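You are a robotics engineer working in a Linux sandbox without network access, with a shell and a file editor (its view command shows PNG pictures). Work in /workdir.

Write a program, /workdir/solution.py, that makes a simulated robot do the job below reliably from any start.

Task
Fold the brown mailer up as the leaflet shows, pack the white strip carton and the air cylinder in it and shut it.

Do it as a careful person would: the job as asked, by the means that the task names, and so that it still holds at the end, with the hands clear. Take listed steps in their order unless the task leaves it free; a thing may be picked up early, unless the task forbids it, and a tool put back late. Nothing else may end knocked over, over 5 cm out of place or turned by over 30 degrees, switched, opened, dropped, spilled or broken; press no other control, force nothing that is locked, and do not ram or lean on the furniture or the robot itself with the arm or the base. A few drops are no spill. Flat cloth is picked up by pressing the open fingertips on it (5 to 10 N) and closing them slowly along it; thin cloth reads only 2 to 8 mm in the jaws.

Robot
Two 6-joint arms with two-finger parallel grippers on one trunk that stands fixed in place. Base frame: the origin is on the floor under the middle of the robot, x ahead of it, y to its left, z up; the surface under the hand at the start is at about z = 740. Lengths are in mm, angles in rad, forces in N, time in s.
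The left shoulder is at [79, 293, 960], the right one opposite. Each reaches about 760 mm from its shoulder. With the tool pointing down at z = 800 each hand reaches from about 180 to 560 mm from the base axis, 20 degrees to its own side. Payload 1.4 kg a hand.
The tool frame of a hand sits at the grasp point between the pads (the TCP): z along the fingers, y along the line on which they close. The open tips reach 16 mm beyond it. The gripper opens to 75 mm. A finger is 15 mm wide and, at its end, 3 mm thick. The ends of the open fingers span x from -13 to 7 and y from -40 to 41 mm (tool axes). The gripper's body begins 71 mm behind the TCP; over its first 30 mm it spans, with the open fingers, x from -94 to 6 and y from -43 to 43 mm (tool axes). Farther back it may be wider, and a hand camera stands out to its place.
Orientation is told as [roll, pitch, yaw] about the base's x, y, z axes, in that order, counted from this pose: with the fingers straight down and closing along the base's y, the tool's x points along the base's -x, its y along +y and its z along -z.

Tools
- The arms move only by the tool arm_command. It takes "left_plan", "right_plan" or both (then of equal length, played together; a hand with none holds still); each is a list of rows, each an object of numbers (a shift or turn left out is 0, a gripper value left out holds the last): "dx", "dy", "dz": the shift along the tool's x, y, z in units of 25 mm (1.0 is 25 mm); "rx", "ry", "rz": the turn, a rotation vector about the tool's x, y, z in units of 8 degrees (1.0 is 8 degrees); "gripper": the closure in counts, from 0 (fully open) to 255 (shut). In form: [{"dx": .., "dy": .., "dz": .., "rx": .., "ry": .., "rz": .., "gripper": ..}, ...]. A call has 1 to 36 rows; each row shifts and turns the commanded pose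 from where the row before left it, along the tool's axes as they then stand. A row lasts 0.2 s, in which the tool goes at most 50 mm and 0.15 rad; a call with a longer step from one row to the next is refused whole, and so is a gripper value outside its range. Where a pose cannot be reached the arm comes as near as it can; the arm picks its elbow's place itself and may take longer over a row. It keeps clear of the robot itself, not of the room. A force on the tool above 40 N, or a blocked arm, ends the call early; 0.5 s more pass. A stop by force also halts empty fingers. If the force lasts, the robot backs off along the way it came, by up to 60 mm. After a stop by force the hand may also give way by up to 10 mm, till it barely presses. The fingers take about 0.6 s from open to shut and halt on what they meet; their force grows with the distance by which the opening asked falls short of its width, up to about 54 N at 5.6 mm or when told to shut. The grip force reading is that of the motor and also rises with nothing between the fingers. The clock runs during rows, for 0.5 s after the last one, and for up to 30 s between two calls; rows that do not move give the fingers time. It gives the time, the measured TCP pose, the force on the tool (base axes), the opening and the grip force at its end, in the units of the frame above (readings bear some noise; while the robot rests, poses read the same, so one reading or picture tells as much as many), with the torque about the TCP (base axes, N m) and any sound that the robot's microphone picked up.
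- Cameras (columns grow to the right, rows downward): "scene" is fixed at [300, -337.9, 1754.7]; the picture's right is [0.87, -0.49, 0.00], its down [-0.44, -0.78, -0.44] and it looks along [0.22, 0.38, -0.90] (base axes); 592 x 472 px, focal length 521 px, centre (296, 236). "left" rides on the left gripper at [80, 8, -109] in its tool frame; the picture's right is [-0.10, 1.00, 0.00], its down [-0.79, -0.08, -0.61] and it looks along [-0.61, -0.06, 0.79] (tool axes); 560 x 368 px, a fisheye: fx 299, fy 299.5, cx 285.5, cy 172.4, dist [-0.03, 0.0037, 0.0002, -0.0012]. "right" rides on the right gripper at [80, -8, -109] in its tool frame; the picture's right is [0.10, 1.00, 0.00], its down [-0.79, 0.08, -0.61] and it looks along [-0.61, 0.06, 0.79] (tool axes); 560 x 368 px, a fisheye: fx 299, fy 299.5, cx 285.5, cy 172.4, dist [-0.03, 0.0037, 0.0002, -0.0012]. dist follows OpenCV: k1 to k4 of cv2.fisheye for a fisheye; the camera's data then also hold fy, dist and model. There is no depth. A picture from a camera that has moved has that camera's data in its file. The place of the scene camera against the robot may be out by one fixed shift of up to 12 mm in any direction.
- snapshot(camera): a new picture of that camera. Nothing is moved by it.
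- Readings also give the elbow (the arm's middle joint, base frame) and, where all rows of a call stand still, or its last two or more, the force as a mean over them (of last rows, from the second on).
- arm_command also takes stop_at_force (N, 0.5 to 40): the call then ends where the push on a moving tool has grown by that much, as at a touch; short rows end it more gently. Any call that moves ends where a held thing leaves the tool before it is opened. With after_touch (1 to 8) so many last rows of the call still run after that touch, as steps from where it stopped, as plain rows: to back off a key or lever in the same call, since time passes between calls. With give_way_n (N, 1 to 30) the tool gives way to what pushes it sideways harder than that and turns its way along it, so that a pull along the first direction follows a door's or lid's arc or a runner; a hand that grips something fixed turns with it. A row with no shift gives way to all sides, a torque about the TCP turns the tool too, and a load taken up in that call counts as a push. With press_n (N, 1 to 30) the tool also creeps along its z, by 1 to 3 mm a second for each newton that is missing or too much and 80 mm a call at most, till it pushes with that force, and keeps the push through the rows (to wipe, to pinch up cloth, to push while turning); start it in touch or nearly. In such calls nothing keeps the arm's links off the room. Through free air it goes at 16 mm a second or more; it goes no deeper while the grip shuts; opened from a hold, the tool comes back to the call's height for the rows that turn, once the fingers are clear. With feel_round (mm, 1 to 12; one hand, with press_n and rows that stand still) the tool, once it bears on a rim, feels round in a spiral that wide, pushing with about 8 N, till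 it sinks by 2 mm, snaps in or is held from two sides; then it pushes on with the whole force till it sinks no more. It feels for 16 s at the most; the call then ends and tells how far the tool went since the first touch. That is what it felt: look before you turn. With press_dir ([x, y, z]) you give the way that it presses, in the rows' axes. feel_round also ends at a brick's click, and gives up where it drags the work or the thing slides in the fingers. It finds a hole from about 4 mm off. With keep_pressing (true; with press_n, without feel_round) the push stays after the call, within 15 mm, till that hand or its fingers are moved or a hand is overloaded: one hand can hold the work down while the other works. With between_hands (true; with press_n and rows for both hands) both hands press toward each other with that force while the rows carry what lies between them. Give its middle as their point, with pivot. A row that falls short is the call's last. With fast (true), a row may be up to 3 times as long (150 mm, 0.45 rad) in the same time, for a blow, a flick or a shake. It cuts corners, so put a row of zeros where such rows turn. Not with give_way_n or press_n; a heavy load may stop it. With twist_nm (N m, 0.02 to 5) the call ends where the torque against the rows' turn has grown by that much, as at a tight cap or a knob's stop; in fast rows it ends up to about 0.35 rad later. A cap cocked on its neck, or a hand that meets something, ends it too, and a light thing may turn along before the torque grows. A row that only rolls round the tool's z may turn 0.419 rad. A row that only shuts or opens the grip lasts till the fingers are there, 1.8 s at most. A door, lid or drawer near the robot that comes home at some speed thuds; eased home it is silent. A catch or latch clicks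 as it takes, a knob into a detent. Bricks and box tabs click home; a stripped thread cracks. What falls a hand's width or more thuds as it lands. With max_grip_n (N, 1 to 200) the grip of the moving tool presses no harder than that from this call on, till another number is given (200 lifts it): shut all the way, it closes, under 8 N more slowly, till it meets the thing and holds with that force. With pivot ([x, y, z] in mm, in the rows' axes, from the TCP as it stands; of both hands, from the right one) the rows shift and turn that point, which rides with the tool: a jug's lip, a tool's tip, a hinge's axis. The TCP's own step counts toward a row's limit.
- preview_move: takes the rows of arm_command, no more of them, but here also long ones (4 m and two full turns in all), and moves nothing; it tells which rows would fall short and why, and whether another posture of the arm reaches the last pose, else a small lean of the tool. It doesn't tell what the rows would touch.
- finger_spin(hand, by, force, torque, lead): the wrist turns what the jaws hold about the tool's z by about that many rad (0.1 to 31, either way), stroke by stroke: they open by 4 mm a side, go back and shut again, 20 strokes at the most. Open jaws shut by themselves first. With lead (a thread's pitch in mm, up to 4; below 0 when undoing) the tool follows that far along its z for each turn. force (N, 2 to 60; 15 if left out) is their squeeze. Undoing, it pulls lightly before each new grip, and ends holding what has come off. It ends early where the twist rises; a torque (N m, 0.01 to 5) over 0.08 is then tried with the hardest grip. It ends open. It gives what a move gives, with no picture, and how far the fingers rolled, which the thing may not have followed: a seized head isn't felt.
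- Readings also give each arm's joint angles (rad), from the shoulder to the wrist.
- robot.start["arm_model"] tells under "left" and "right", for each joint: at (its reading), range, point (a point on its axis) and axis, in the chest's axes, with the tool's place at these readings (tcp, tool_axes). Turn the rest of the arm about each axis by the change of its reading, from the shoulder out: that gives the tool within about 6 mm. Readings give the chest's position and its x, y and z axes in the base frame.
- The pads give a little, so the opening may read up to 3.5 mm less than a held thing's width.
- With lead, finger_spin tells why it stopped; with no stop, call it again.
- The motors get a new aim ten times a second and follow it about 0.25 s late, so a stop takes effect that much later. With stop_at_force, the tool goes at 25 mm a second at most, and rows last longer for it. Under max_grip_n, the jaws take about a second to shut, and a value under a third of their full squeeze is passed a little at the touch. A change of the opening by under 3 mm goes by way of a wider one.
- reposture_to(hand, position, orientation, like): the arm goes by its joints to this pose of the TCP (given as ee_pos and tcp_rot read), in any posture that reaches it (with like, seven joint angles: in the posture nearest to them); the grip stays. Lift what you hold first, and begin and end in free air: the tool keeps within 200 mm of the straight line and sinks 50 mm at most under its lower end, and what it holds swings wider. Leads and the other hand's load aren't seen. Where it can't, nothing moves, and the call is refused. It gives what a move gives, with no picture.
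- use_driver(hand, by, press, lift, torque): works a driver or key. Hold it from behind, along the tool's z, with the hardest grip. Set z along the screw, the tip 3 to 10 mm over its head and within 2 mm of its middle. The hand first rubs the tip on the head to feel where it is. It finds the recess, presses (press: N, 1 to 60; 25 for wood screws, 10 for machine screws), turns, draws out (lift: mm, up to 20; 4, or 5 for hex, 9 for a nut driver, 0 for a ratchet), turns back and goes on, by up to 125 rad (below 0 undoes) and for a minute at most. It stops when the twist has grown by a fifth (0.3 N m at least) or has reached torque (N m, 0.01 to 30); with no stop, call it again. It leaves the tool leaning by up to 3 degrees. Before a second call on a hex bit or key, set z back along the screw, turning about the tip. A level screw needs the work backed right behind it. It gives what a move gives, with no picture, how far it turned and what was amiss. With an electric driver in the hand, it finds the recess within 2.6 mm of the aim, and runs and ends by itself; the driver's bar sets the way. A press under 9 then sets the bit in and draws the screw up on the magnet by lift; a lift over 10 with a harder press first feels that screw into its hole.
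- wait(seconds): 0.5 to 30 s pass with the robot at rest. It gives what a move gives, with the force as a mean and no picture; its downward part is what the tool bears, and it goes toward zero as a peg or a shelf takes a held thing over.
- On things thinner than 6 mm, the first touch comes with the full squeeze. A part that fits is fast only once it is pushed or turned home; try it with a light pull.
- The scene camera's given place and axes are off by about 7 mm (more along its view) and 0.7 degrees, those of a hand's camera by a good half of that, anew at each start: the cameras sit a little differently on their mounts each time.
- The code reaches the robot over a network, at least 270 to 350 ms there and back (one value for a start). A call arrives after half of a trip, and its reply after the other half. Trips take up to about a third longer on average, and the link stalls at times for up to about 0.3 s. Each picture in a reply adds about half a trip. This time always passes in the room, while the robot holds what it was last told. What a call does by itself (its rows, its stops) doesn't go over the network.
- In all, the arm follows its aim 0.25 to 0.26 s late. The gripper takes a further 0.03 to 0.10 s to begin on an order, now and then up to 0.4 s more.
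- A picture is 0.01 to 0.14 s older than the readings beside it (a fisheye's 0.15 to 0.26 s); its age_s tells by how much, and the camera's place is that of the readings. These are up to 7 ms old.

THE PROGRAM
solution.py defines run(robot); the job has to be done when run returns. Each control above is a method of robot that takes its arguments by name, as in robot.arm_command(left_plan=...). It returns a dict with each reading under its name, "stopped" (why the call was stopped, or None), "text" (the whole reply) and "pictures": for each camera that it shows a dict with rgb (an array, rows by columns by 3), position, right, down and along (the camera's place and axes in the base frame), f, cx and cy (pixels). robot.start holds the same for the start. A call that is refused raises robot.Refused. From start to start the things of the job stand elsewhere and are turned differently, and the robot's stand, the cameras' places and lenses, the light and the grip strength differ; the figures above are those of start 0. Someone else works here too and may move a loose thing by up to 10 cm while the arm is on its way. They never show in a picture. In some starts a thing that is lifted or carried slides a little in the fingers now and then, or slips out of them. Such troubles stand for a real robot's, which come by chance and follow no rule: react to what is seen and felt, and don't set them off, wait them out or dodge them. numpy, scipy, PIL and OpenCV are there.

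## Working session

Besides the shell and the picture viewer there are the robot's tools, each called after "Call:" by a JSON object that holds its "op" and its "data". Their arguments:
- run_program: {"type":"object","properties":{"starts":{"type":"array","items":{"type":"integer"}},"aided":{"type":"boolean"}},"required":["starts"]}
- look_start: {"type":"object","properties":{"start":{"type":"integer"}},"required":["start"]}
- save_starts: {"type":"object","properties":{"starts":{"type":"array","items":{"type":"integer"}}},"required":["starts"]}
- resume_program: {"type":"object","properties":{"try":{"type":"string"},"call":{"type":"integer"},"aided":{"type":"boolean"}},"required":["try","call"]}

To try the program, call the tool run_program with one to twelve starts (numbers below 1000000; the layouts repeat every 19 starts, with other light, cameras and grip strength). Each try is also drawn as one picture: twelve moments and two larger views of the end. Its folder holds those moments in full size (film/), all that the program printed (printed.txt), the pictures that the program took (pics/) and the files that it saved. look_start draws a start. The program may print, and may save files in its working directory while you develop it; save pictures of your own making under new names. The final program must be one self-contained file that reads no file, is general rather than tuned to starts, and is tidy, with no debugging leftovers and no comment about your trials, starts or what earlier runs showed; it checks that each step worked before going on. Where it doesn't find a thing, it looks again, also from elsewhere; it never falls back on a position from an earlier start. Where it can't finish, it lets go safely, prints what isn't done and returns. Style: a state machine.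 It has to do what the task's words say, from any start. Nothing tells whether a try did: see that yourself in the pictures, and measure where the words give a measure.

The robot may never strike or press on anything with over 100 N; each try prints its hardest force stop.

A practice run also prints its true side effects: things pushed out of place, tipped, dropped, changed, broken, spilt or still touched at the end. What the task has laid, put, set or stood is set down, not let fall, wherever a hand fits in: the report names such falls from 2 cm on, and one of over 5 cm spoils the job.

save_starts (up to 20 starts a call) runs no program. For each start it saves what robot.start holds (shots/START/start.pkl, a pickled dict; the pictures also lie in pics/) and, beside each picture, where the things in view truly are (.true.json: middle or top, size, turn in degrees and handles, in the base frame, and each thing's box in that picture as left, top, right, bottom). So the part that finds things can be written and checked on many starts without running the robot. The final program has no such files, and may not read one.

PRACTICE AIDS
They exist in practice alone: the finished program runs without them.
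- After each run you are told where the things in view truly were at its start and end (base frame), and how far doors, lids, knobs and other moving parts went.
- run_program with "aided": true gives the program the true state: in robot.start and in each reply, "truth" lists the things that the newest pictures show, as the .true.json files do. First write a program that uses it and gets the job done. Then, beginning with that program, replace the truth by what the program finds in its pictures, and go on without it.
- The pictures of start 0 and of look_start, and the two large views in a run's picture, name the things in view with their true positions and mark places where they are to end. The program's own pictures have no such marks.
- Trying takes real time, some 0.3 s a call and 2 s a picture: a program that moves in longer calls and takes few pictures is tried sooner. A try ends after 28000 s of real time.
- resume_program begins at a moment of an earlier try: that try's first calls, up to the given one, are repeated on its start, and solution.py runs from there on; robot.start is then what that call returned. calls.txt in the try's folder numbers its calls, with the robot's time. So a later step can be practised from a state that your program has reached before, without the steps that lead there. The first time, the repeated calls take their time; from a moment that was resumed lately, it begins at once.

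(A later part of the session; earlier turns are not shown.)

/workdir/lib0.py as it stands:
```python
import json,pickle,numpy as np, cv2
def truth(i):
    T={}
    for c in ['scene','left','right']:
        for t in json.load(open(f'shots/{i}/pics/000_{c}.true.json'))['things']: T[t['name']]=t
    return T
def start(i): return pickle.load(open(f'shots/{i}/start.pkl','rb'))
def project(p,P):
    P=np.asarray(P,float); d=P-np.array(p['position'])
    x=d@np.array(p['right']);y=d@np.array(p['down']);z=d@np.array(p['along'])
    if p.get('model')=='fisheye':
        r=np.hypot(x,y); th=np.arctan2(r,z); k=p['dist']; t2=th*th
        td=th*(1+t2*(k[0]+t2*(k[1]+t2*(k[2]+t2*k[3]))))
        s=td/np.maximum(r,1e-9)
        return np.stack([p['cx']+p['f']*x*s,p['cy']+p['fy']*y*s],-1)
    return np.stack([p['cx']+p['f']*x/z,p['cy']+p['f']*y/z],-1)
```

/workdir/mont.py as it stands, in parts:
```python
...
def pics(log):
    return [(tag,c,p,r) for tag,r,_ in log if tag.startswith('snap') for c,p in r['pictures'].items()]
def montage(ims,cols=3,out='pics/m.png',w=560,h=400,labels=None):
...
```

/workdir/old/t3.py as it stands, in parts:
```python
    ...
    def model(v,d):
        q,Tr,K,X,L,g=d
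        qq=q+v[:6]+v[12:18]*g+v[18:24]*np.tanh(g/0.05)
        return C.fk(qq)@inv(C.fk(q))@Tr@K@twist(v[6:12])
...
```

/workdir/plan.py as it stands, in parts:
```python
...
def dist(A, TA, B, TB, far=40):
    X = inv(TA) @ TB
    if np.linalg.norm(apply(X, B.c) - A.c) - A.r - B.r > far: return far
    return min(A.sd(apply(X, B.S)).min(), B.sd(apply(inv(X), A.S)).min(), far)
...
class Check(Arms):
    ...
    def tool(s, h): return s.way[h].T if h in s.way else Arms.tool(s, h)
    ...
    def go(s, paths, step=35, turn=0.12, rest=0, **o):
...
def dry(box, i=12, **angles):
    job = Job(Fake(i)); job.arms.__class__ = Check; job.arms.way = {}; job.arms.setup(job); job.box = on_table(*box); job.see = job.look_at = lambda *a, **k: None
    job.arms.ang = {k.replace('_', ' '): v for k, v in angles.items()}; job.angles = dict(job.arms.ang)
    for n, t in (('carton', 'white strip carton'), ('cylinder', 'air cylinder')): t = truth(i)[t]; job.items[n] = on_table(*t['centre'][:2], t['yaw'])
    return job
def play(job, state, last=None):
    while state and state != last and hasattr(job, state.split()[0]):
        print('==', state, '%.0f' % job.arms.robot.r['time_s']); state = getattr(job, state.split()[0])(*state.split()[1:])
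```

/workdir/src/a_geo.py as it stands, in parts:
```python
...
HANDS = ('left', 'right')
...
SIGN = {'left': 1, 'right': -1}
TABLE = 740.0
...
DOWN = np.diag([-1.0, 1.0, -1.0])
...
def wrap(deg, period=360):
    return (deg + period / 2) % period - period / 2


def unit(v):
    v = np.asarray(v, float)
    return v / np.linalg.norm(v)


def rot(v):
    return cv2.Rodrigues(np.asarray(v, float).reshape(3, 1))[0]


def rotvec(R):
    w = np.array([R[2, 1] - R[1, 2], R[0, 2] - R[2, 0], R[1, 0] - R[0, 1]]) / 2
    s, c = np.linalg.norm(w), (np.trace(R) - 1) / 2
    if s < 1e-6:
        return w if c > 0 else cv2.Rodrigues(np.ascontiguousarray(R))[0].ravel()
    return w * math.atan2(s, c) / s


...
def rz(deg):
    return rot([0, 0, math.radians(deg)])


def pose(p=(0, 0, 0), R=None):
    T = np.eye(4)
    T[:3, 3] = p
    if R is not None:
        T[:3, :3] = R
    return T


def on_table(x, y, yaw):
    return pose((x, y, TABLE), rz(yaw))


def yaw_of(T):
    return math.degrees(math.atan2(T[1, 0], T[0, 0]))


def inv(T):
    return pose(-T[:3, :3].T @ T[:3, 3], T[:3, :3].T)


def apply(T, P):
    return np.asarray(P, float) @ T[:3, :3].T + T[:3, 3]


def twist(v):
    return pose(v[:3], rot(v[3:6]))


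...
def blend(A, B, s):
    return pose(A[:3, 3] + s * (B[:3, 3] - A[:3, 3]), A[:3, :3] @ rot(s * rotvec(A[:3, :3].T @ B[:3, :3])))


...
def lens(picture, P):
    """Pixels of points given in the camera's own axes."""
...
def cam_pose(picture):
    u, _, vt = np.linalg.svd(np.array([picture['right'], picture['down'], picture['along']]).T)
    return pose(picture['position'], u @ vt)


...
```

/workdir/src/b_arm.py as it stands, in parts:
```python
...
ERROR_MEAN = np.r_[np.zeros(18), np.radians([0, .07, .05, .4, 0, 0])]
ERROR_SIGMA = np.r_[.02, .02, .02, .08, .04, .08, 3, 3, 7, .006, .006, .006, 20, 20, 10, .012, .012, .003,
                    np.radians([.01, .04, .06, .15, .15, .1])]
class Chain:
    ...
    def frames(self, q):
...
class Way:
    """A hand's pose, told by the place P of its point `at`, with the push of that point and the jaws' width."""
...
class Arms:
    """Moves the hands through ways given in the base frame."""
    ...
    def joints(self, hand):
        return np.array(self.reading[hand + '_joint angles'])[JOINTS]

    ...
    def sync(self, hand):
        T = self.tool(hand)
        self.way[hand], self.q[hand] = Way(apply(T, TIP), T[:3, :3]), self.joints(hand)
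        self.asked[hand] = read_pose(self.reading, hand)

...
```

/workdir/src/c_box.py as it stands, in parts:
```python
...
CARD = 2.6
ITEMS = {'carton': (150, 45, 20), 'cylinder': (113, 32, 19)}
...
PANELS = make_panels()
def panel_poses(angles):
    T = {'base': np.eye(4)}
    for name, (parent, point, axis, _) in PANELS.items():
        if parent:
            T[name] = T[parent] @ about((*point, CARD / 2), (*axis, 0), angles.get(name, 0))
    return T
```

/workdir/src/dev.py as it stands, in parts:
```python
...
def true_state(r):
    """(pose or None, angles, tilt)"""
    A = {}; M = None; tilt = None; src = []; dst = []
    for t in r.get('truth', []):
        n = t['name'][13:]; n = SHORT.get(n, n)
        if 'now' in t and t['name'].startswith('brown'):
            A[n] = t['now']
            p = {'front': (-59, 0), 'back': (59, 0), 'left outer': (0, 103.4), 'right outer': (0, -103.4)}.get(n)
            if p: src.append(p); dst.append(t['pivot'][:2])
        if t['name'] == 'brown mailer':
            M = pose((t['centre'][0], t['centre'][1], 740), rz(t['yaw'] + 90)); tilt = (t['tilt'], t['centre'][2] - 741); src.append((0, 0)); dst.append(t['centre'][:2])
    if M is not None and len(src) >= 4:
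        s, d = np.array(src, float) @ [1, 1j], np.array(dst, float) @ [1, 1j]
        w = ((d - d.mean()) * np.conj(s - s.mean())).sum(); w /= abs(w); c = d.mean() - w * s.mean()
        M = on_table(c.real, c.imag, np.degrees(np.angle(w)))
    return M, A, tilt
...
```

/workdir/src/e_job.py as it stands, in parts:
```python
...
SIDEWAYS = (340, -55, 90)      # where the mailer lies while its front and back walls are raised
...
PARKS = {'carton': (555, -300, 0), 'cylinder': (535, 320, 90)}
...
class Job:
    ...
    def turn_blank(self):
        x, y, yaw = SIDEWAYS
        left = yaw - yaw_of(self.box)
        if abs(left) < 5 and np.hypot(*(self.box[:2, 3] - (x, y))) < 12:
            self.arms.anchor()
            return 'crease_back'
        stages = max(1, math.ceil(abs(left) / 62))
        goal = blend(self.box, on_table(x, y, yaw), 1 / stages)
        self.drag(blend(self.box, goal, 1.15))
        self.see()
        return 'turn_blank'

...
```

View /workdir/pics/m.png

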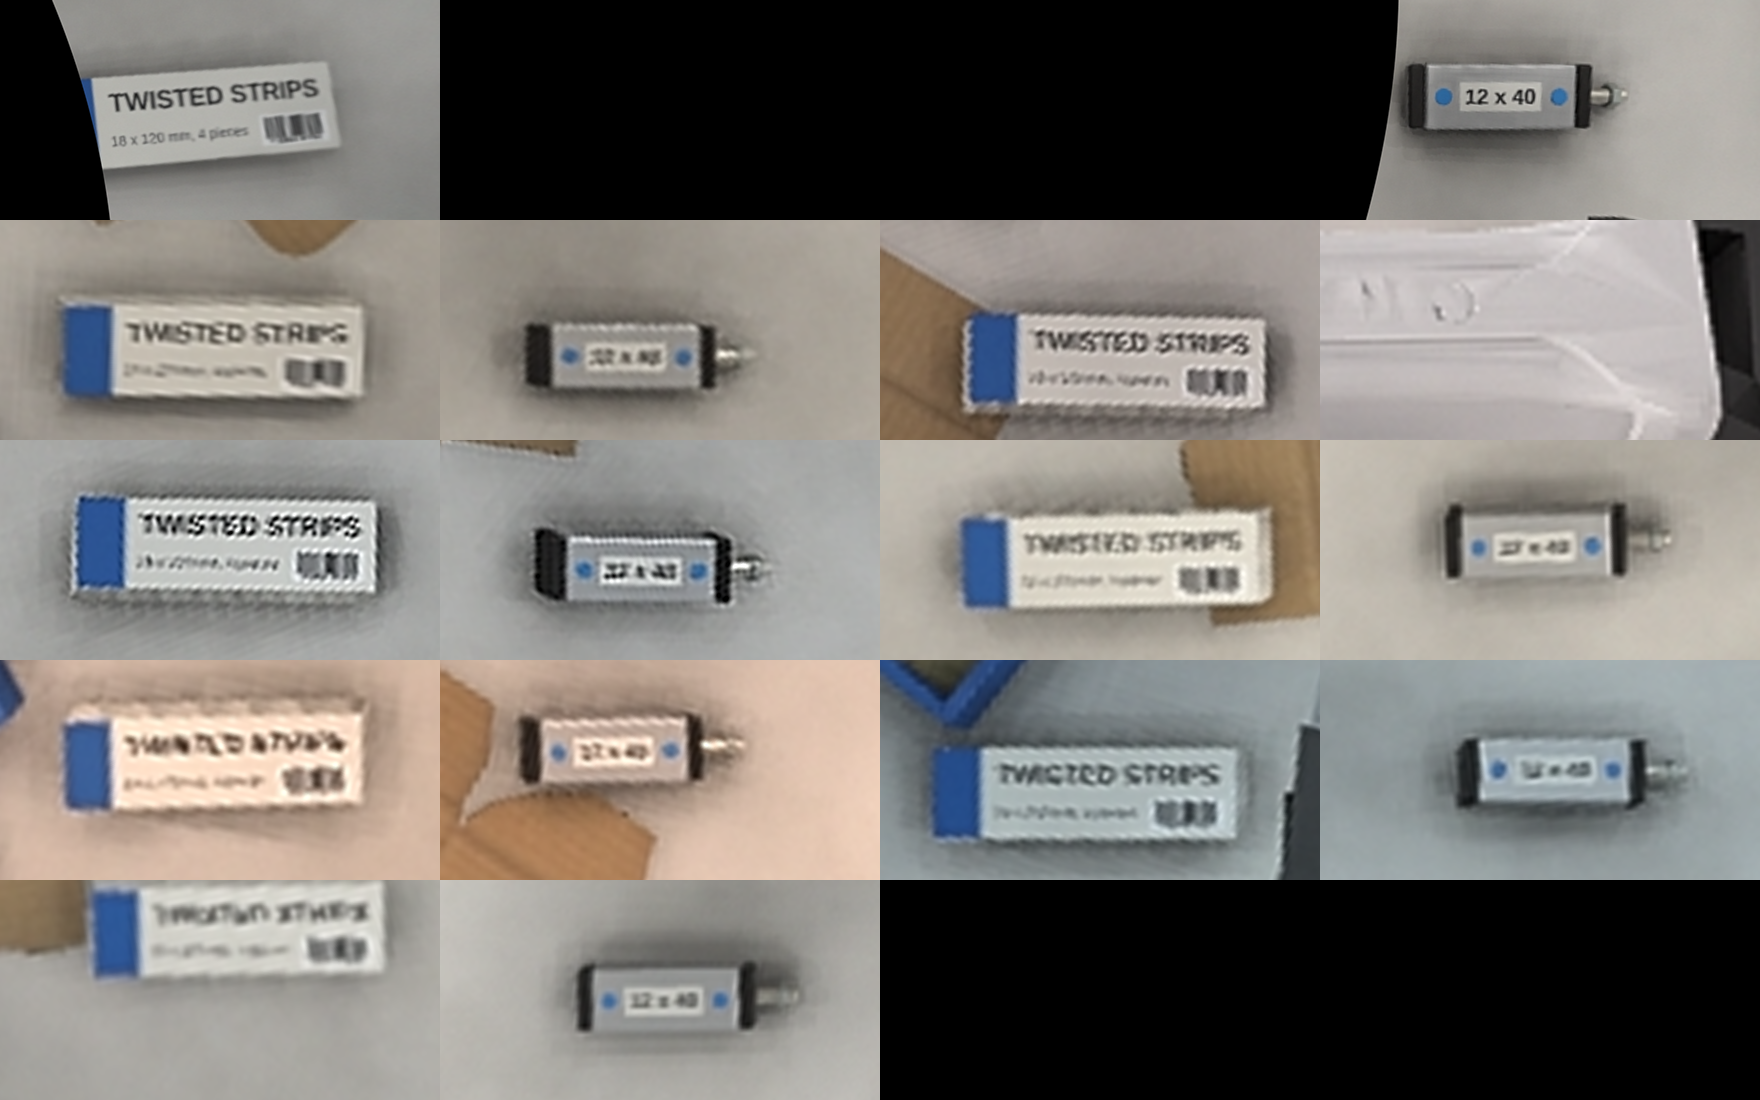

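```bash
cd /workdir; cat > src/d_see.py <<'E'


# ---------------------------------------------------------------- the pictures

DESK = np.array([(x, y, TABLE) for x, y in [(260, -330), (420, -330), (570, -330), (570, 0), (570, 380), (420, 380), (260, 380), (260, 0)]])
FINGER_ENDS = np.array([[6, 39.3, 15.5], [6, -39.3, 15.5]])
HAND_BALLS = [(0, 38, 10, 12), (0, -38, 10, 12), (-15, 40, -22, 30), (-15, -40, -22, 30), (-15, 25, -65, 38), (-15, -25, -65, 38), (-68, 25, -65, 42),
              (-68, -25, -65, 42), (-45, 0, -120, 42), (-45, 0, -170, 42), (5, 0, -120, 16), (30, 0, -120, 16), (55, 0, -120, 16), (83, 0, -118, 27)]
# What is printed on each item's top: its size, its blue patches and its dark patches (x0, x1, y0, y1, depth of shade).
PRINTS = {'carton': ((148, 42), [(-75, -52, -23, 23, 1)],
                     [(-75, -52, -23, 23, .3), (-44, 67, 4, 14, .8), (-44, 26, -13, -7, .3), (35, 64, -17, -3, .8)]),
          'cylinder': ((90, 30), [(-33, -25, -4, 4, 1), (25, 33, -4, 4, 1)],
                       [(-46, 46, -16, 16, .2), (-20, 20, -7, 7, 0), (-17, 17, -4, 4, .35), (-46, -38, -16, 16, 1), (38, 46, -16, 16, 1)])}


def make_rims(step=6):
    """Points along the outline of each panel as the blank lies flat: panel number, place and outward normal."""
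    rims = []
    for k, (_, _, _, outline) in enumerate(PANELS.values()):
        corners = np.c_[outline, np.zeros(len(outline))]
        for a, b in zip(corners, np.roll(corners, -1, axis=0)):
            count = round(np.linalg.norm(b - a) / step)
            rims += [(k, a + (b - a) * (i + .5) / count, np.cross(unit(b - a), (0, 0, 1))) for i in range(count) if count > 1]
    return [np.array(column) for column in zip(*rims)]


RIM_PANEL, RIM_POINT, RIM_NORMAL = make_rims()


def placed(box, angles, panels, points):
    """Where points of the flat blank come to be, each on its panel."""
    T = (box @ np.array(list(panel_poses(angles).values())))[panels]
    return np.einsum('nij,nj->ni', T[:, :3, :3], points) + T[:, :3, 3]


def sample(image, uv):
    uv = uv.astype(np.float32)
    return cv2.remap(image, uv[..., 0], uv[..., 1], cv2.INTER_LINEAR)


def likeness(image, pattern, least):
    """Normalised correlation at each place, in which a contrast below `least` counts for little."""
    pattern = pattern - pattern.mean()
    mean = cv2.blur(image, pattern.shape[::-1])
    spread = np.maximum(cv2.blur(image * image, pattern.shape[::-1]) - mean * mean, 0) + least ** 2
    return np.maximum(cv2.filter2D(image, -1, pattern), 0) / np.sqrt(spread * pattern.size * (pattern ** 2).sum())


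def paint(size, patches, grain):
    x, y = np.meshgrid(*[(np.arange(4 * n) + .5 - 2 * n) * grain / 4 for n in 2 * (np.array(size) / grain / 2).astype(int) + 1])
    image = np.zeros(x.shape, np.float32)
    for x0, x1, y0, y1, shade in patches:
        image[(x0 < x) & (x < x1) & (y0 < y) & (y < y1)] = shade
    return cv2.resize(cv2.GaussianBlur(image, (0, 0), 6 / grain), None, fx=.25, fy=.25, interpolation=cv2.INTER_AREA)


class View:
    """A picture with its camera's pose. `card` is 1 where card shows, -1 where none does and 0 where that can't be told."""

    def __init__(self, picture, T, limbs):
        self.picture, self.T, self.shape = picture, T, picture['rgb'].shape[:2]
        hidden = np.zeros(self.shape, np.uint8)
        for *centre, radius in limbs:
            P = apply(inv(T), centre)
            if P[2] > 1.5 * radius:
                cv2.circle(hidden, lens(picture, P).astype(int).tolist(), int(picture['f'] * (radius + 6) / P[2]), 1, -1)
        self.free = hidden == 0
        rgb = picture['rgb'].astype(np.float32) + 1
        desk = rgb[(self.fill([self.pixels(DESK)]) > 0) & self.free]
        desk = desk if len(desk) > 5000 else rgb.reshape(-1, 3)
        desk = desk[desk[:, 0] > .6 * np.percentile(desk[:, 0], 85)]
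        warmth = np.log(desk[:, 0] / desk[:, 2])
        self.rgb = rgb / np.median(desk[warmth < np.percentile(warmth, 10) + .12], axis=0).astype(np.float32) + .04
        self.warmth = np.log(self.rgb[..., 0] / self.rgb[..., 2])
        card = np.clip((cv2.GaussianBlur(self.warmth, (0, 0), .7) - .2) / .12, -1, 1)
        self.card = card * (self.free & np.where(card > 0, self.rgb[..., 0] > .2, self.rgb.max(-1) > .5))

    def pixels(self, P):
        return lens(self.picture, apply(inv(self.T), P))

    def fill(self, polygons):
        mask = np.zeros(self.shape, np.uint8)
        for uv in polygons:
            cv2.fillPoly(mask, [np.clip(uv * 16, -1e5, 1e5).astype(np.int32)], 1, shift=4)
        return mask

    def cover(self, box, angles):
        """The mailer's silhouette."""
        uv = self.pixels(placed(box, angles, OUTLINE_PANEL, OUTLINE_POINT))
        return self.fill(np.split(uv, np.flatnonzero(np.diff(OUTLINE_PANEL)) + 1))

    def rim(self, box, angles):
        """The points that make up the silhouette: their panels, places, pixels and outward normals in the picture."""
        at = lambda shift: self.pixels(placed(box, angles, RIM_PANEL, RIM_POINT + shift))
        uv = at(0)
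        normal = (at(np.cross(RIM_NORMAL, (0, 0, 1))) - uv) @ [[0, -1], [1, 0]]
        normal *= (np.sign(((at(RIM_NORMAL) - uv) * normal).sum(1)) / (np.linalg.norm(normal, axis=1) + 1e-9))[:, None]
        face = (((at((0, 0, CARD)) - uv) * normal).sum(1) > 0)[:, None] * np.array([0, 0, CARD])
        uv = at(face)
        covered = sample(self.cover(box, angles), uv[:, None] + normal[:, None] * np.array([-4, 2.5, 5])[:, None])
        keep = (covered == (1, 0, 0)).all(1)
        return RIM_PANEL[keep], (RIM_POINT + face)[keep], uv[keep], normal[keep]

    def edges(self, box, angles, reach):
        """The same, with the pixels at which the card is seen to end, up to `reach` pixels away."""
        panels, points, uv, normal = self.rim(box, angles)
        if not len(uv):
            return panels, points, uv, normal
        steps = np.arange(-reach - 4, reach + 4.1, .5)
        line = uv[:, None] + normal[:, None] * steps[:, None]
        card, blue = sample(self.card, line), sample(np.ascontiguousarray(self.rgb[..., 2]), line)
        drop = ndimage.correlate1d(card, np.r_[np.ones(6), 0, -np.ones(6)] / 12)[:, 8:-8]
        i, j = np.arange(len(uv)), (drop - .1 * np.abs(steps[8:-8]) / reach).argmax(1) + 8
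        rise = np.maximum(np.diff(blue[i[:, None], j[:, None] + np.arange(-5, 6)]), 0) ** 2
        found = uv + normal * (steps[j] + rise @ np.arange(-2.25, 2.3, .5) / (rise.sum(1) + 1e-9))[:, None]
        keep = (card[i, j - 5] > .5) & (card[i, j + 5] < -.5) & (blue[i, j + 5] > 1.15 * blue[i, j - 5])
        return panels[keep], points[keep], found[keep], normal[keep]

    def search(self, layers, score, centre, reach, yaws, grain):
        """The pose on a level plane, near the centre, at which the score of the turned top view is highest."""
        half = int((reach + 100) / grain)
        steps = np.arange(-2 * half, 2 * half + 1) * grain / 2
        uv = self.pixels(np.dstack([*np.meshgrid(steps, steps), np.zeros((len(steps),) * 2)]) + centre)
        tops = [cv2.GaussianBlur(sample(layer.astype(np.float32), uv), (0, 0), .8) for layer in layers]
        near = np.hypot(*np.meshgrid(steps[::2], steps[::2])) < reach
        best = []
        for yaw in yaws:
            turn = 2 * rz(yaw)[:2, :2]
            warp = np.c_[turn, 2 * half - turn @ (half, half)]
            scores = near * score(*[cv2.warpAffine(top, warp, near.shape, flags=cv2.WARP_INVERSE_MAP | cv2.INTER_LINEAR) for top in tops])
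            _, value, _, at = cv2.minMaxLoc(scores)
            best.append((value, *(centre + rz(yaw) @ np.r_[np.subtract(at, half), 0] * grain)[:2], yaw))
        value, x, y, yaw = max(best)
        return value, on_table(x, y, yaw)

    def find_blank(self, grain=6):
        """The flat blank's rough pose, or None."""
        shape = np.zeros((111, 91), np.uint8).T.copy()
        for _, _, _, outline in PANELS.values():
            cv2.fillPoly(shape, [(16 * (np.array(outline) / grain + (55, 45))).astype(np.int32)], 1, shift=4)
        pattern = 2 * shape.astype(np.float32) - cv2.dilate(shape, np.ones((9, 9)))
        score = lambda card: cv2.filter2D(card, -1, pattern / np.abs(pattern).sum(), borderType=cv2.BORDER_CONSTANT)
        value, T = self.search([self.card], score, (380, 0, TABLE), 480, range(0, 360, 4), grain)
        return T if value > .55 else None

    def find_item(self, name, near, reach, level=0):
        """How well the item's print is matched near a point of the table, and at which pose."""
        size, blue, dark = PRINTS[name]
        layers = [np.clip(-self.warmth - .08, 0, .6) * self.free, np.clip(1.2 - self.rgb[..., 2], 0, 1) * self.free]
        def best(centre, reach, yaws, grain):
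            patterns = [paint(size, patches, grain) for patches in (blue, dark)]
            score = lambda a, b: np.sqrt(likeness(a, patterns[0], .03) * likeness(b, patterns[1], .05))
            return self.search(layers, score, (*centre[:2], TABLE + level + ITEMS[name][2]), reach, yaws, grain)
        T = best(near, reach, range(0, 360, 6), 2.5)[1]
        return best(T[:3, 3], 8, yaw_of(T) + np.arange(-6, 6.1), 1)

    def finger_end(self, uv):
        """The pixel at which the dark finger ends that is expected near uv, or None."""
        x0, y0, zoom = int(uv[0]) - 28, int(uv[1]) - 24, 4
        grey = cv2.resize(self.rgb[y0:y0 + 60, x0:x0 + 56].max(-1), None, fx=zoom, fy=zoom, interpolation=cv2.INTER_CUBIC)
        dark, light = np.percentile(grey[-8 * zoom:], 10), np.percentile(grey[:30 * zoom], 20)
        for _ in range(2):
            blobs = ndimage.label(grey < (dark + light) / 2)[0]
            if light < 1.5 * dark + .08 or not blobs[-1].any():
                return None
            ys, xs = np.nonzero(blobs == np.bincount(blobs[-1][blobs[-1] > 0]).argmax())
            top, xs = ys.min(), xs[ys < ys.min() + 3 * zoom]
            if top < 5 * zoom or np.ptp(xs) > 10 * zoom:
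                return None
            light = np.median(grey[top - 4 * zoom:top - 2 * zoom, max(0, int(xs.mean()) - 3 * zoom):int(xs.mean()) + 3 * zoom])
        return np.array([x0 + (xs.mean() + .5) / zoom - .5, y0 + top / zoom - .5])


def make_outlines(step=30):
    points = [(k, (*p, CARD / 2)) for k, (_, _, _, outline) in enumerate(PANELS.values()) for a, b in zip(outline, outline[1:] + outline[:1])
              for p in np.linspace(a, b, math.ceil(math.dist(a, b) / step), endpoint=False)]
    return [np.array(column) for column in zip(*points)]


OUTLINE_PANEL, OUTLINE_POINT = make_outlines()


def settle(views, state, size, coarse=True):
    """Fits the mailer to the views. state(u) is its pose and its angles, where u is expected to lie within about 1 of zero.

    Gives u, its covariance, and the share of the visible outline that the picture bears out.
    """
    u = np.zeros(size)
    if coarse:
        def overlap(v):
            return sum((view.card * view.cover(*state(v))).sum() for view in views) - 15 * v @ v
        best = overlap(u)
        for step in (1, .5, .25, .12):
            for _ in range(6):
                before = best
                for change in np.vstack([np.eye(size), -np.eye(size)]) * step:
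                    value = overlap(u + change)
                    if value > best:
                        best, u = value, u + change
                if best == before:
                    break
    for reach in (10, 6, 4, 3):
        found = [(view, *view.edges(*state(u), reach)) for view in views]
        def misfit(v):
            box, angles = state(v)
            return np.concatenate([((view.pixels(placed(box, angles, panels, points)) - uv) * normal).sum(1)
                                   for view, panels, points, uv, normal in found])
        for _ in range(3):
            r = misfit(u)
            J = np.array([misfit(u + d) - r for d in 1e-3 * np.eye(size)]).T / 1e-3
            weight = .5 / (1 + (r / (reach / 4)) ** 2)
            covariance = np.linalg.inv(J.T * weight @ J + np.eye(size))
            u = u - covariance @ (J.T * weight @ r + u)
    visible = sum((np.abs(sample(view.card, (uv + 3 * normal)[None])) > .5).sum() for view in views
                  for _, _, uv, normal in [view.rim(*state(u))] if len(uv))
    return u, covariance, (np.abs(r) < 1.5).sum() / max(visible, 30)


def sighting(view, box):
    """The flat blank's pose in the camera's axes and a square root of its weight, or None if it shows too little."""
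    _, _, uv, normal = view.rim(box, {})
    if len(uv) < 40:
        return None
    card, centre = cv2.GaussianBlur(view.card, (0, 0), 3), np.array(view.shape[::-1]) / 2
    shifts = np.array([(x, y) for x in range(-54, 55, 3) for y in range(-54, 55, 3)])
    options = []
    for roll in range(-9, 10, 3):
        inside, outside = [centre + (uv + d * normal - centre) @ rz(roll)[:2, :2].T + shifts[:, None] for d in (-5, 5)]
        scores = (sample(card, inside) - sample(card, outside)).sum(1)
        options.append((scores.max(), roll, *shifts[scores.argmax()] / view.picture['f']))
    _, roll, right, down = max(options)
    X = pose(R=rot([-down, right, 0]) @ rz(roll)) @ inv(view.T) @ box
    sigma = np.array([20, 20, 20, .08, .08, .08])
    u, covariance, share = settle([view], lambda u: (view.T @ twist(u * sigma) @ X, {}), 6, coarse=False)
    covariance = covariance * np.outer(sigma, sigma) + np.diag([.5, .5, .5, .002, .002, .002]) ** 2
    return (twist(u * sigma) @ X, np.linalg.cholesky(np.linalg.inv(covariance)).T) if share > .6 else None


class Eyes:
    """Takes pictures and finds out where the cameras and hands truly are."""

    def __init__(self, arms):
        self.arms = arms
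        self.scene = cam_pose(arms.robot.start['pictures']['scene'])
        self.clutter = False

    def limbs(self, hand):
        """Balls that cover an arm."""
        points = self.arms.model[hand].chain.frames(self.arms.joints(hand))[1]
        balls = [(*P, radius) for k, radius in ((1, 55), (2, 62), (3, 62), (4, 55)) for P in np.linspace(points[k], points[k + 1], 9)]
        return balls + [(*apply(self.arms.tool(hand), ball[:3]), ball[3]) for ball in HAND_BALLS]

    def look(self, camera):
        picture = self.arms.robot.snapshot(camera=camera)['pictures'][camera]
        limbs = [ball for h in HANDS if h != camera for ball in self.limbs(h)]
        if camera in HANDS:
            return View(picture, self.arms.tool(camera) @ self.arms.model[camera].camera(), limbs)
        view = View(picture, self.scene, limbs)
        view.card[self.clutter] = 0
        return view

    def calibrate(self, box, scene, shots):
        """Fits the errors of arms and cameras to views of the flat blank, (hand, joints, view) each. Gives the blank's pose."""
        models, given = self.arms.model, cam_pose(scene.picture)
        ends = {}
        for h in HANDS:
            views = [view for hand, _, view in shots if hand == h]
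            for k, uv in enumerate(lens(views[0].picture, apply(inv(models[h].lens), FINGER_ENDS))):
                found = [end for view in views for end in [view.finger_end(uv)] if end is not None]
                if found:
                    ends[h, k] = views[0].picture, np.median(found, axis=0)
        def unpack(u):
            errors = {h: ERROR_MEAN + ERROR_SIGMA * u[9 + 24 * k:33 + 24 * k] for k, h in enumerate(HANDS)}
            return box @ pose((50 * u[0], 50 * u[1], 0), rz(5 * u[2])), given @ twist(u[3:9] * [8, 8, 14, .012, .012, .012]), errors
        def misfit(u):
            blank, camera, errors = unpack(u)
            parts = [u] + [3 * (lens(picture, apply(inv(models[h].camera(errors[h])), FINGER_ENDS[k])) - uv) for (h, k), (picture, uv) in ends.items()]
            for h, q, load, (X, weight) in seen:
                E = inv(models[h].tool(q, errors[h], load) @ models[h].camera(errors[h]) if h else camera) @ blank @ inv(X)
                parts.append(weight @ np.r_[E[:3, 3], rotvec(E[:3, :3])])
            return np.concatenate(parts)
        u = np.zeros(57)
        for _ in range(2):
            seen = [(h, q, h and models[h].load(q), found) for h, q, view in [(None, None, scene)] + shots
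                    for found in [sighting(view, unpack(u)[0])] if found]
            fit = least_squares(misfit, u, loss='soft_l1', f_scale=2, ftol=1e-3)
            u = fit.x
            blank, scene.T, errors = unpack(u)
            for h, q, view in shots:
                view.T = models[h].tool(q, errors[h]) @ models[h].camera(errors[h])
        counts = [sum(s[0] == h for s in seen) for h in (None, *HANDS)]
        #% print('calibrate', counts, len(ends), 'cost %.0f' % fit.cost, 'prior %.0f' % (u @ u), 'worst %.1f' % np.abs(fit.fun[57:]).max())
        if counts[0] < 1 or min(counts[1:]) < 4 or fit.cost > 150:
            return None
        self.scene = scene.T
        self.clutter = cv2.dilate(((scene.card > 0) > cv2.dilate(scene.cover(blank, {}), np.ones((9, 9)))).astype(np.uint8), np.ones((5, 5))) > 0
        for h in HANDS:
            models[h].error = errors[h]
            self.arms.sync(h)
        return blank
E
cat > v1.py <<'E'
from plan import *
import time
from mont import montage
ims=[]
class R:
    def __init__(s,i): s.start=start(i)
    def snapshot(s,camera): return s.start
for i in range(19):
    a=Arms(R(i)); e=Eyes(a); t=time.time(); v=e.look('scene'); T=truth(i)
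    B=v.find_blank(); t1=time.time()-t
    m=T['brown mailer']; o=[i,'%.1f'%t1]
    im=(v.card*100+128).astype(np.uint8); im=np.dstack([im]*3)
    if B is not None:
        s=sighting(v,B)
        o+=[np.r_[B[:2,3]-m['centre'][:2],wrap(yaw_of(B)-m['yaw']-90)]]
        if s:
            B=v.T@s[0]; o+=[np.r_[B[:3,3]-m['centre'],wrap(yaw_of(B)-m['yaw']-90)]]
        for p in v.edges(B,{},3)[2]: cv2.circle(im,p.astype(int).tolist(),1,(255,0,0),-1)
    for n,tn,c in (('carton','white strip carton',(480,-250)),('cylinder','air cylinder',(420,250))):
        t=time.time(); val,P=v.find_item(n,c,330); 
        if tn in T:
            tt=T[tn]; Q=on_table(*tt['centre'][:2],tt['yaw']); D=inv(Q)@P
            o+=[n[:3],'%.2f'%val,np.r_[D[:2,3],wrap(yaw_of(D),180)]]
        else: o+=[n[:3],'%.2f'%val,'hidden']
    print(*o,'%.1f'%(time.time()-t)); ims.append(im)
montage(ims,5,w=400,h=320,labels=[str(i) for i in range(19)])
E
python3 v1.py
```

```text
0 2.0 [ 4.   6.1 -2. ] [ 1.7  1.8 -1.4 -1.2] car 0.87 [-1.5 -2.7 -1. ] cyl 0.59 [-9.   9.1 -4. ] 5.5
1 1.4 [  1.8 -16.    1. ] [  3.3 -10.7  -5.1  -0.5] car 0.86 [ -2.8 -10.5   0. ] cyl 0.92 [-16.7 -13.1  -1. ] 5.5
2 1.5 [-7.4 -3.9 -1. ] [-7.9 -4.  -8.4  0.5] car 0.85 [13.6  0.1  0. ] cyl 0.60 [-13.1  13.3   2. ] 5.4
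3 1.4 [13.5  8.8  0. ] [11.4  9.  -3.5 -0.7] car 0.86 [-6.3  6.5 -1. ] cyl 0.90 [-0.5 12.7 -0. ] 5.4
4 1.6 [-6.1 -7.2 -3. ] [ -5.2  -8.5 -11.2  -1.5] car 0.84 [  8.9 -14.9  -1. ] cyl 0.26 [-169.5   79.4   61. ] 4.8
5 1.3 [ 5.3  0.8 -2. ] [ 2.5 -1.3 -0.1  0. ] car 0.88 [ 1.4 -5.   0. ] cyl 0.26 [169.9 -90.6 -81. ] 4.7
6 1.3 car 0.82 [11.   3.9  1. ] cyl 0.06 [-102.3 -289.3   35. ] 5.4
7 1.6 [11.9  2.7 -2. ] [ 6.9 -0.7  1.9 -0.2] car 0.86 [ 3.2  3.2 -1. ] cyl 0.93 [ -9.2 -10.4  -1. ] 4.8
8 1.4 [-7.8 -0.3 -1. ] [-10.7  -1.7   5.4   0. ] car 0.87 [10.3  4.9 -1. ] cyl 0.93 [-5.3 -3.9  0. ] 5.5
9 1.6 [-0.8  3.4  3. ] [-0.7  4.  -3.8  1.2] car 0.84 [ 6.2 -4.6  1. ] cyl 0.92 [-2.4  1.   1. ] 5.7
10 1.5 [ 2.1 21.4  2. ] [  8.1  12.9 -24.2   0.4] car 0.80 [ 9.7 29.4  1. ] cyl 0.88 [ 2.5 -5.4  1. ] 5.7
11 1.6 [18.   1.9  1. ] [14.1  3.1 11.2 -0.3] car 0.74 [ -7.8 -11.1   0. ] cyl 0.92 [7.4 0.5 0. ] 5.3
12 1.7 [ 1. -5. -2.] [ -5.9 -11.   13.7  -0.6] car 0.88 [  9.  -11.8  -0. ] cyl 0.39 [ -4.6 -22.7  49. ] 5.8
13 1.7 car 0.37 [  -0.5 -280.7  -16. ] cyl 0.86 [ 1.4 13.4 -1. ] 5.7
14 1.7 [14.1 13.5 -1. ] [12.4 13.1  0.8 -0.3] car 0.86 [19.9 -0.9  0. ] cyl 0.35 [-26.   18.5 -33. ] 6.3
15 1.8 [-9.1 -3.7  1. ] [-8.5 -7.  -8.8  0.9] car 0.86 [-3.3  4.1  1. ] cyl 0.91 [-23.2   9.5   1. ] 6.0
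16 1.6 [-2.8 -6.6 -1. ] [-1.  -6.8 -3.3 -0.2] car 0.86 [ 8.2  2.  -0. ] cyl 0.90 [ -8.5 -10.6   0. ] 5.6
17 1.7 car 0.00 [-269.6   89.2   72. ] cyl 0.89 [-5.9  3.8  1. ] 5.7
18 1.6 [-7.7 -1.8 -1. ] [-11.4   0.1  11.7  -0.4] car 0.38 [ -96.3 -173.9  -49. ] cyl 0.29 [201.2 -19.8  -8. ] 5.7
```

View /workdir/pics/m.png

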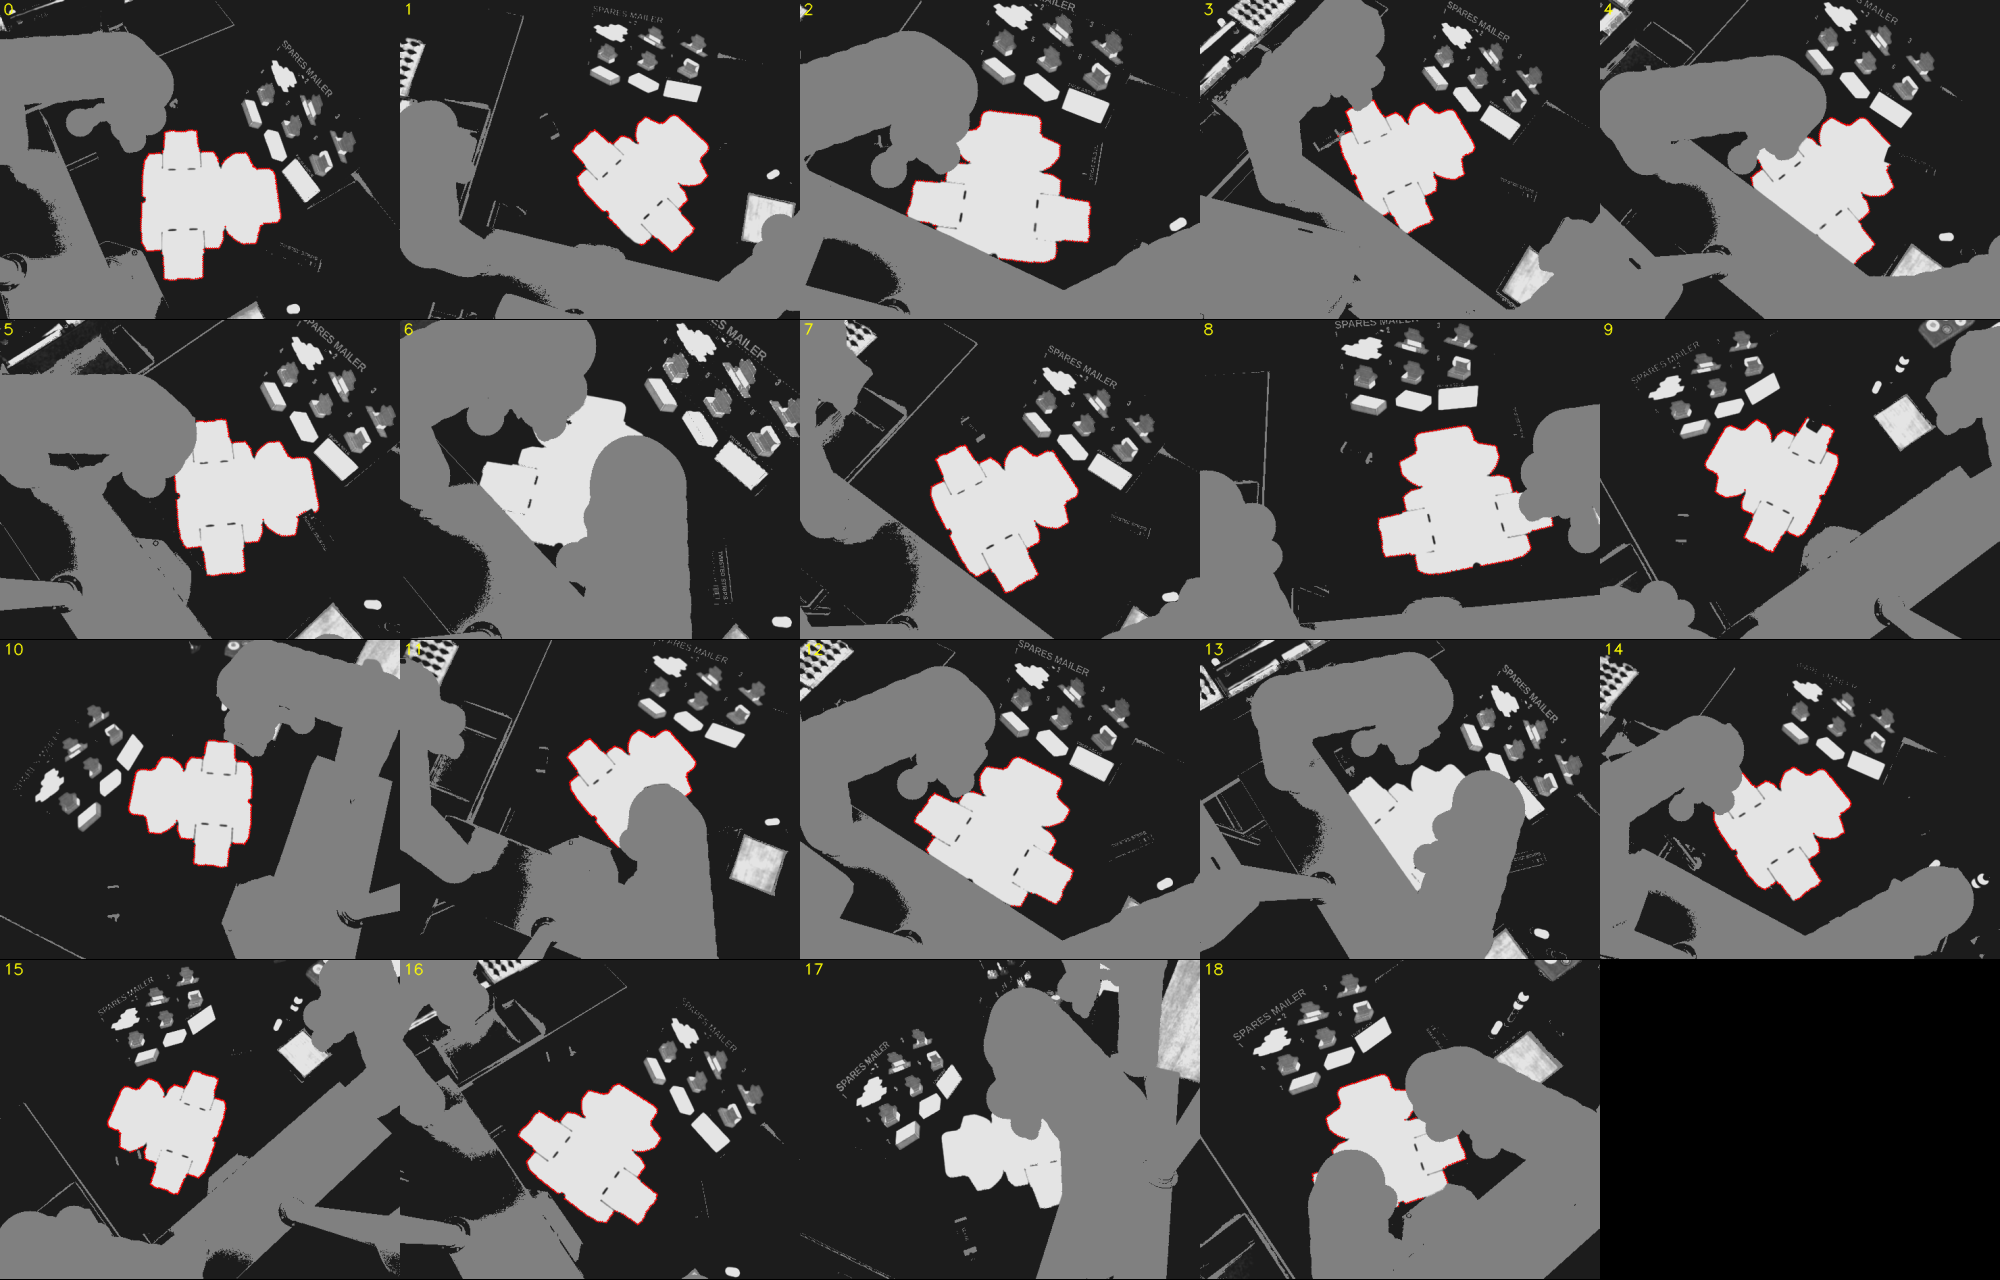

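```bash
cd /workdir; cat > p4.py <<'E'
from plan import *
import plan
from mont import montage
LOW=[]
def rep(A,B,worst,extra=()):
    for H,T in A['left']+A['right']+B:
        P=apply(T,H.S); LOW.append(P[P[:,2]<772][:,:2])
plan.report=rep
j=dry(SIDEWAYS); j.arms.quiet=True
j.arms.go({h:[Way((260,SIGN[h]*380,1000),DOWN)] for h in HANDS}); j.arms.quiet=False
play(j,'crease_back','pack')
L=np.vstack(LOW); pickle.dump(L,open('low.pkl','wb'))
E
python3 p4.py | tail -40
cat > p5.py <<'E'
from plan import *
from mont import montage
L=pickle.load(open('low.pkl','rb'))
S=2.0
px=lambda P:np.stack([(620-P[...,1])/S,(820-P[...,0])/S],-1).astype(np.int32)
ims=[]
for i in range(19):
    p=start(i)['pictures']['scene']; u,v=np.meshgrid(np.arange(620),np.arange(380))
    G=np.stack([820-v*S,620-u*S,0*u+740],-1); im=sample(p['rgb'],lens(p,apply(inv(cam_pose(p)),G)))
    m=np.zeros(im.shape[:2],np.uint8); q=px(L); m[q[:,1].clip(0,379),q[:,0].clip(0,619)]=1; m=cv2.morphologyEx(m,cv2.MORPH_CLOSE,np.ones((15,15)))
    cv2.drawContours(im,cv2.findContours(m,0,1)[0],-1,(255,0,0),2)
    t=truth(i); B=on_table(*t['brown mailer']['centre'][:2],t['brown mailer']['yaw']+90); m[:]=0
    for s in np.linspace(0,1,30):
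        for _,_,_,o in PANELS.values(): cv2.fillPoly(m,[px(apply(blend(B,on_table(*SIDEWAYS),s),np.c_[o,np.zeros(len(o))]))],1)
    cv2.drawContours(im,cv2.findContours(m,0,1)[0],-1,(0,0,255),2)
    for n,pl in list(PARKS.items())+[(n,(*t[k]['centre'][:2],t[k]['yaw'])) for n,k in (('carton','white strip carton'),('cylinder','air cylinder')) if k in t]:
        a,b,_=ITEMS[n]; cv2.polylines(im,[px(apply(on_table(*pl),np.array([[a,b,0],[a,-b,0],[-a,-b,0],[-a,b,0]])/2))],True,(0,160,0) if pl in PARKS.values() else (255,0,255),2)
    for sy in (1,-1): cv2.circle(im,px(np.array([60,300*sy])).tolist(),int(600/S),(255,255,0),1)
    ims.append(im)
montage(ims,4,w=496,h=304,labels=[str(i) for i in range(19)])
E
python3 p5.py
```

```text
== crease_back 2
 1   4.8 crease_ba:2  l-q4=0.08
 2   8.5 pin_from_:2  r-q4=0.08
13  37.0 crease_ba:8  l-q4=0.20
14  39.5 crease_ba:11 l-q4=0.20
== crease_front 40
== back_wall 59
26  65.5 back_wall:4  l-jump=0.37
== front_wall 82
== turn_back 109
== ears 140
55 169.6 back_ear:3   r-jump=0.31
66 214.1 back_ear:3   l-q4=0.18
69 229.2 back_ear:11  l-jump=0.31
70 232.3 nudge_wal:4  MISS left (0, 3) l-q4=0.03 l-jump=0.32
71 235.0 nudge_wal:6  l-q4=0.14
72 237.3 nudge_wal:8  l-q4=0.03
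73 241.6 nudge_wal:11 l-q4=0.03
== crease_side left 246
79 256.6 take_edge:12 l-q4=0.18
80 259.1 take_edge:14 l-q4=0.18
== roll_side left 292
== crease_side right 317
== roll_side right 371
```

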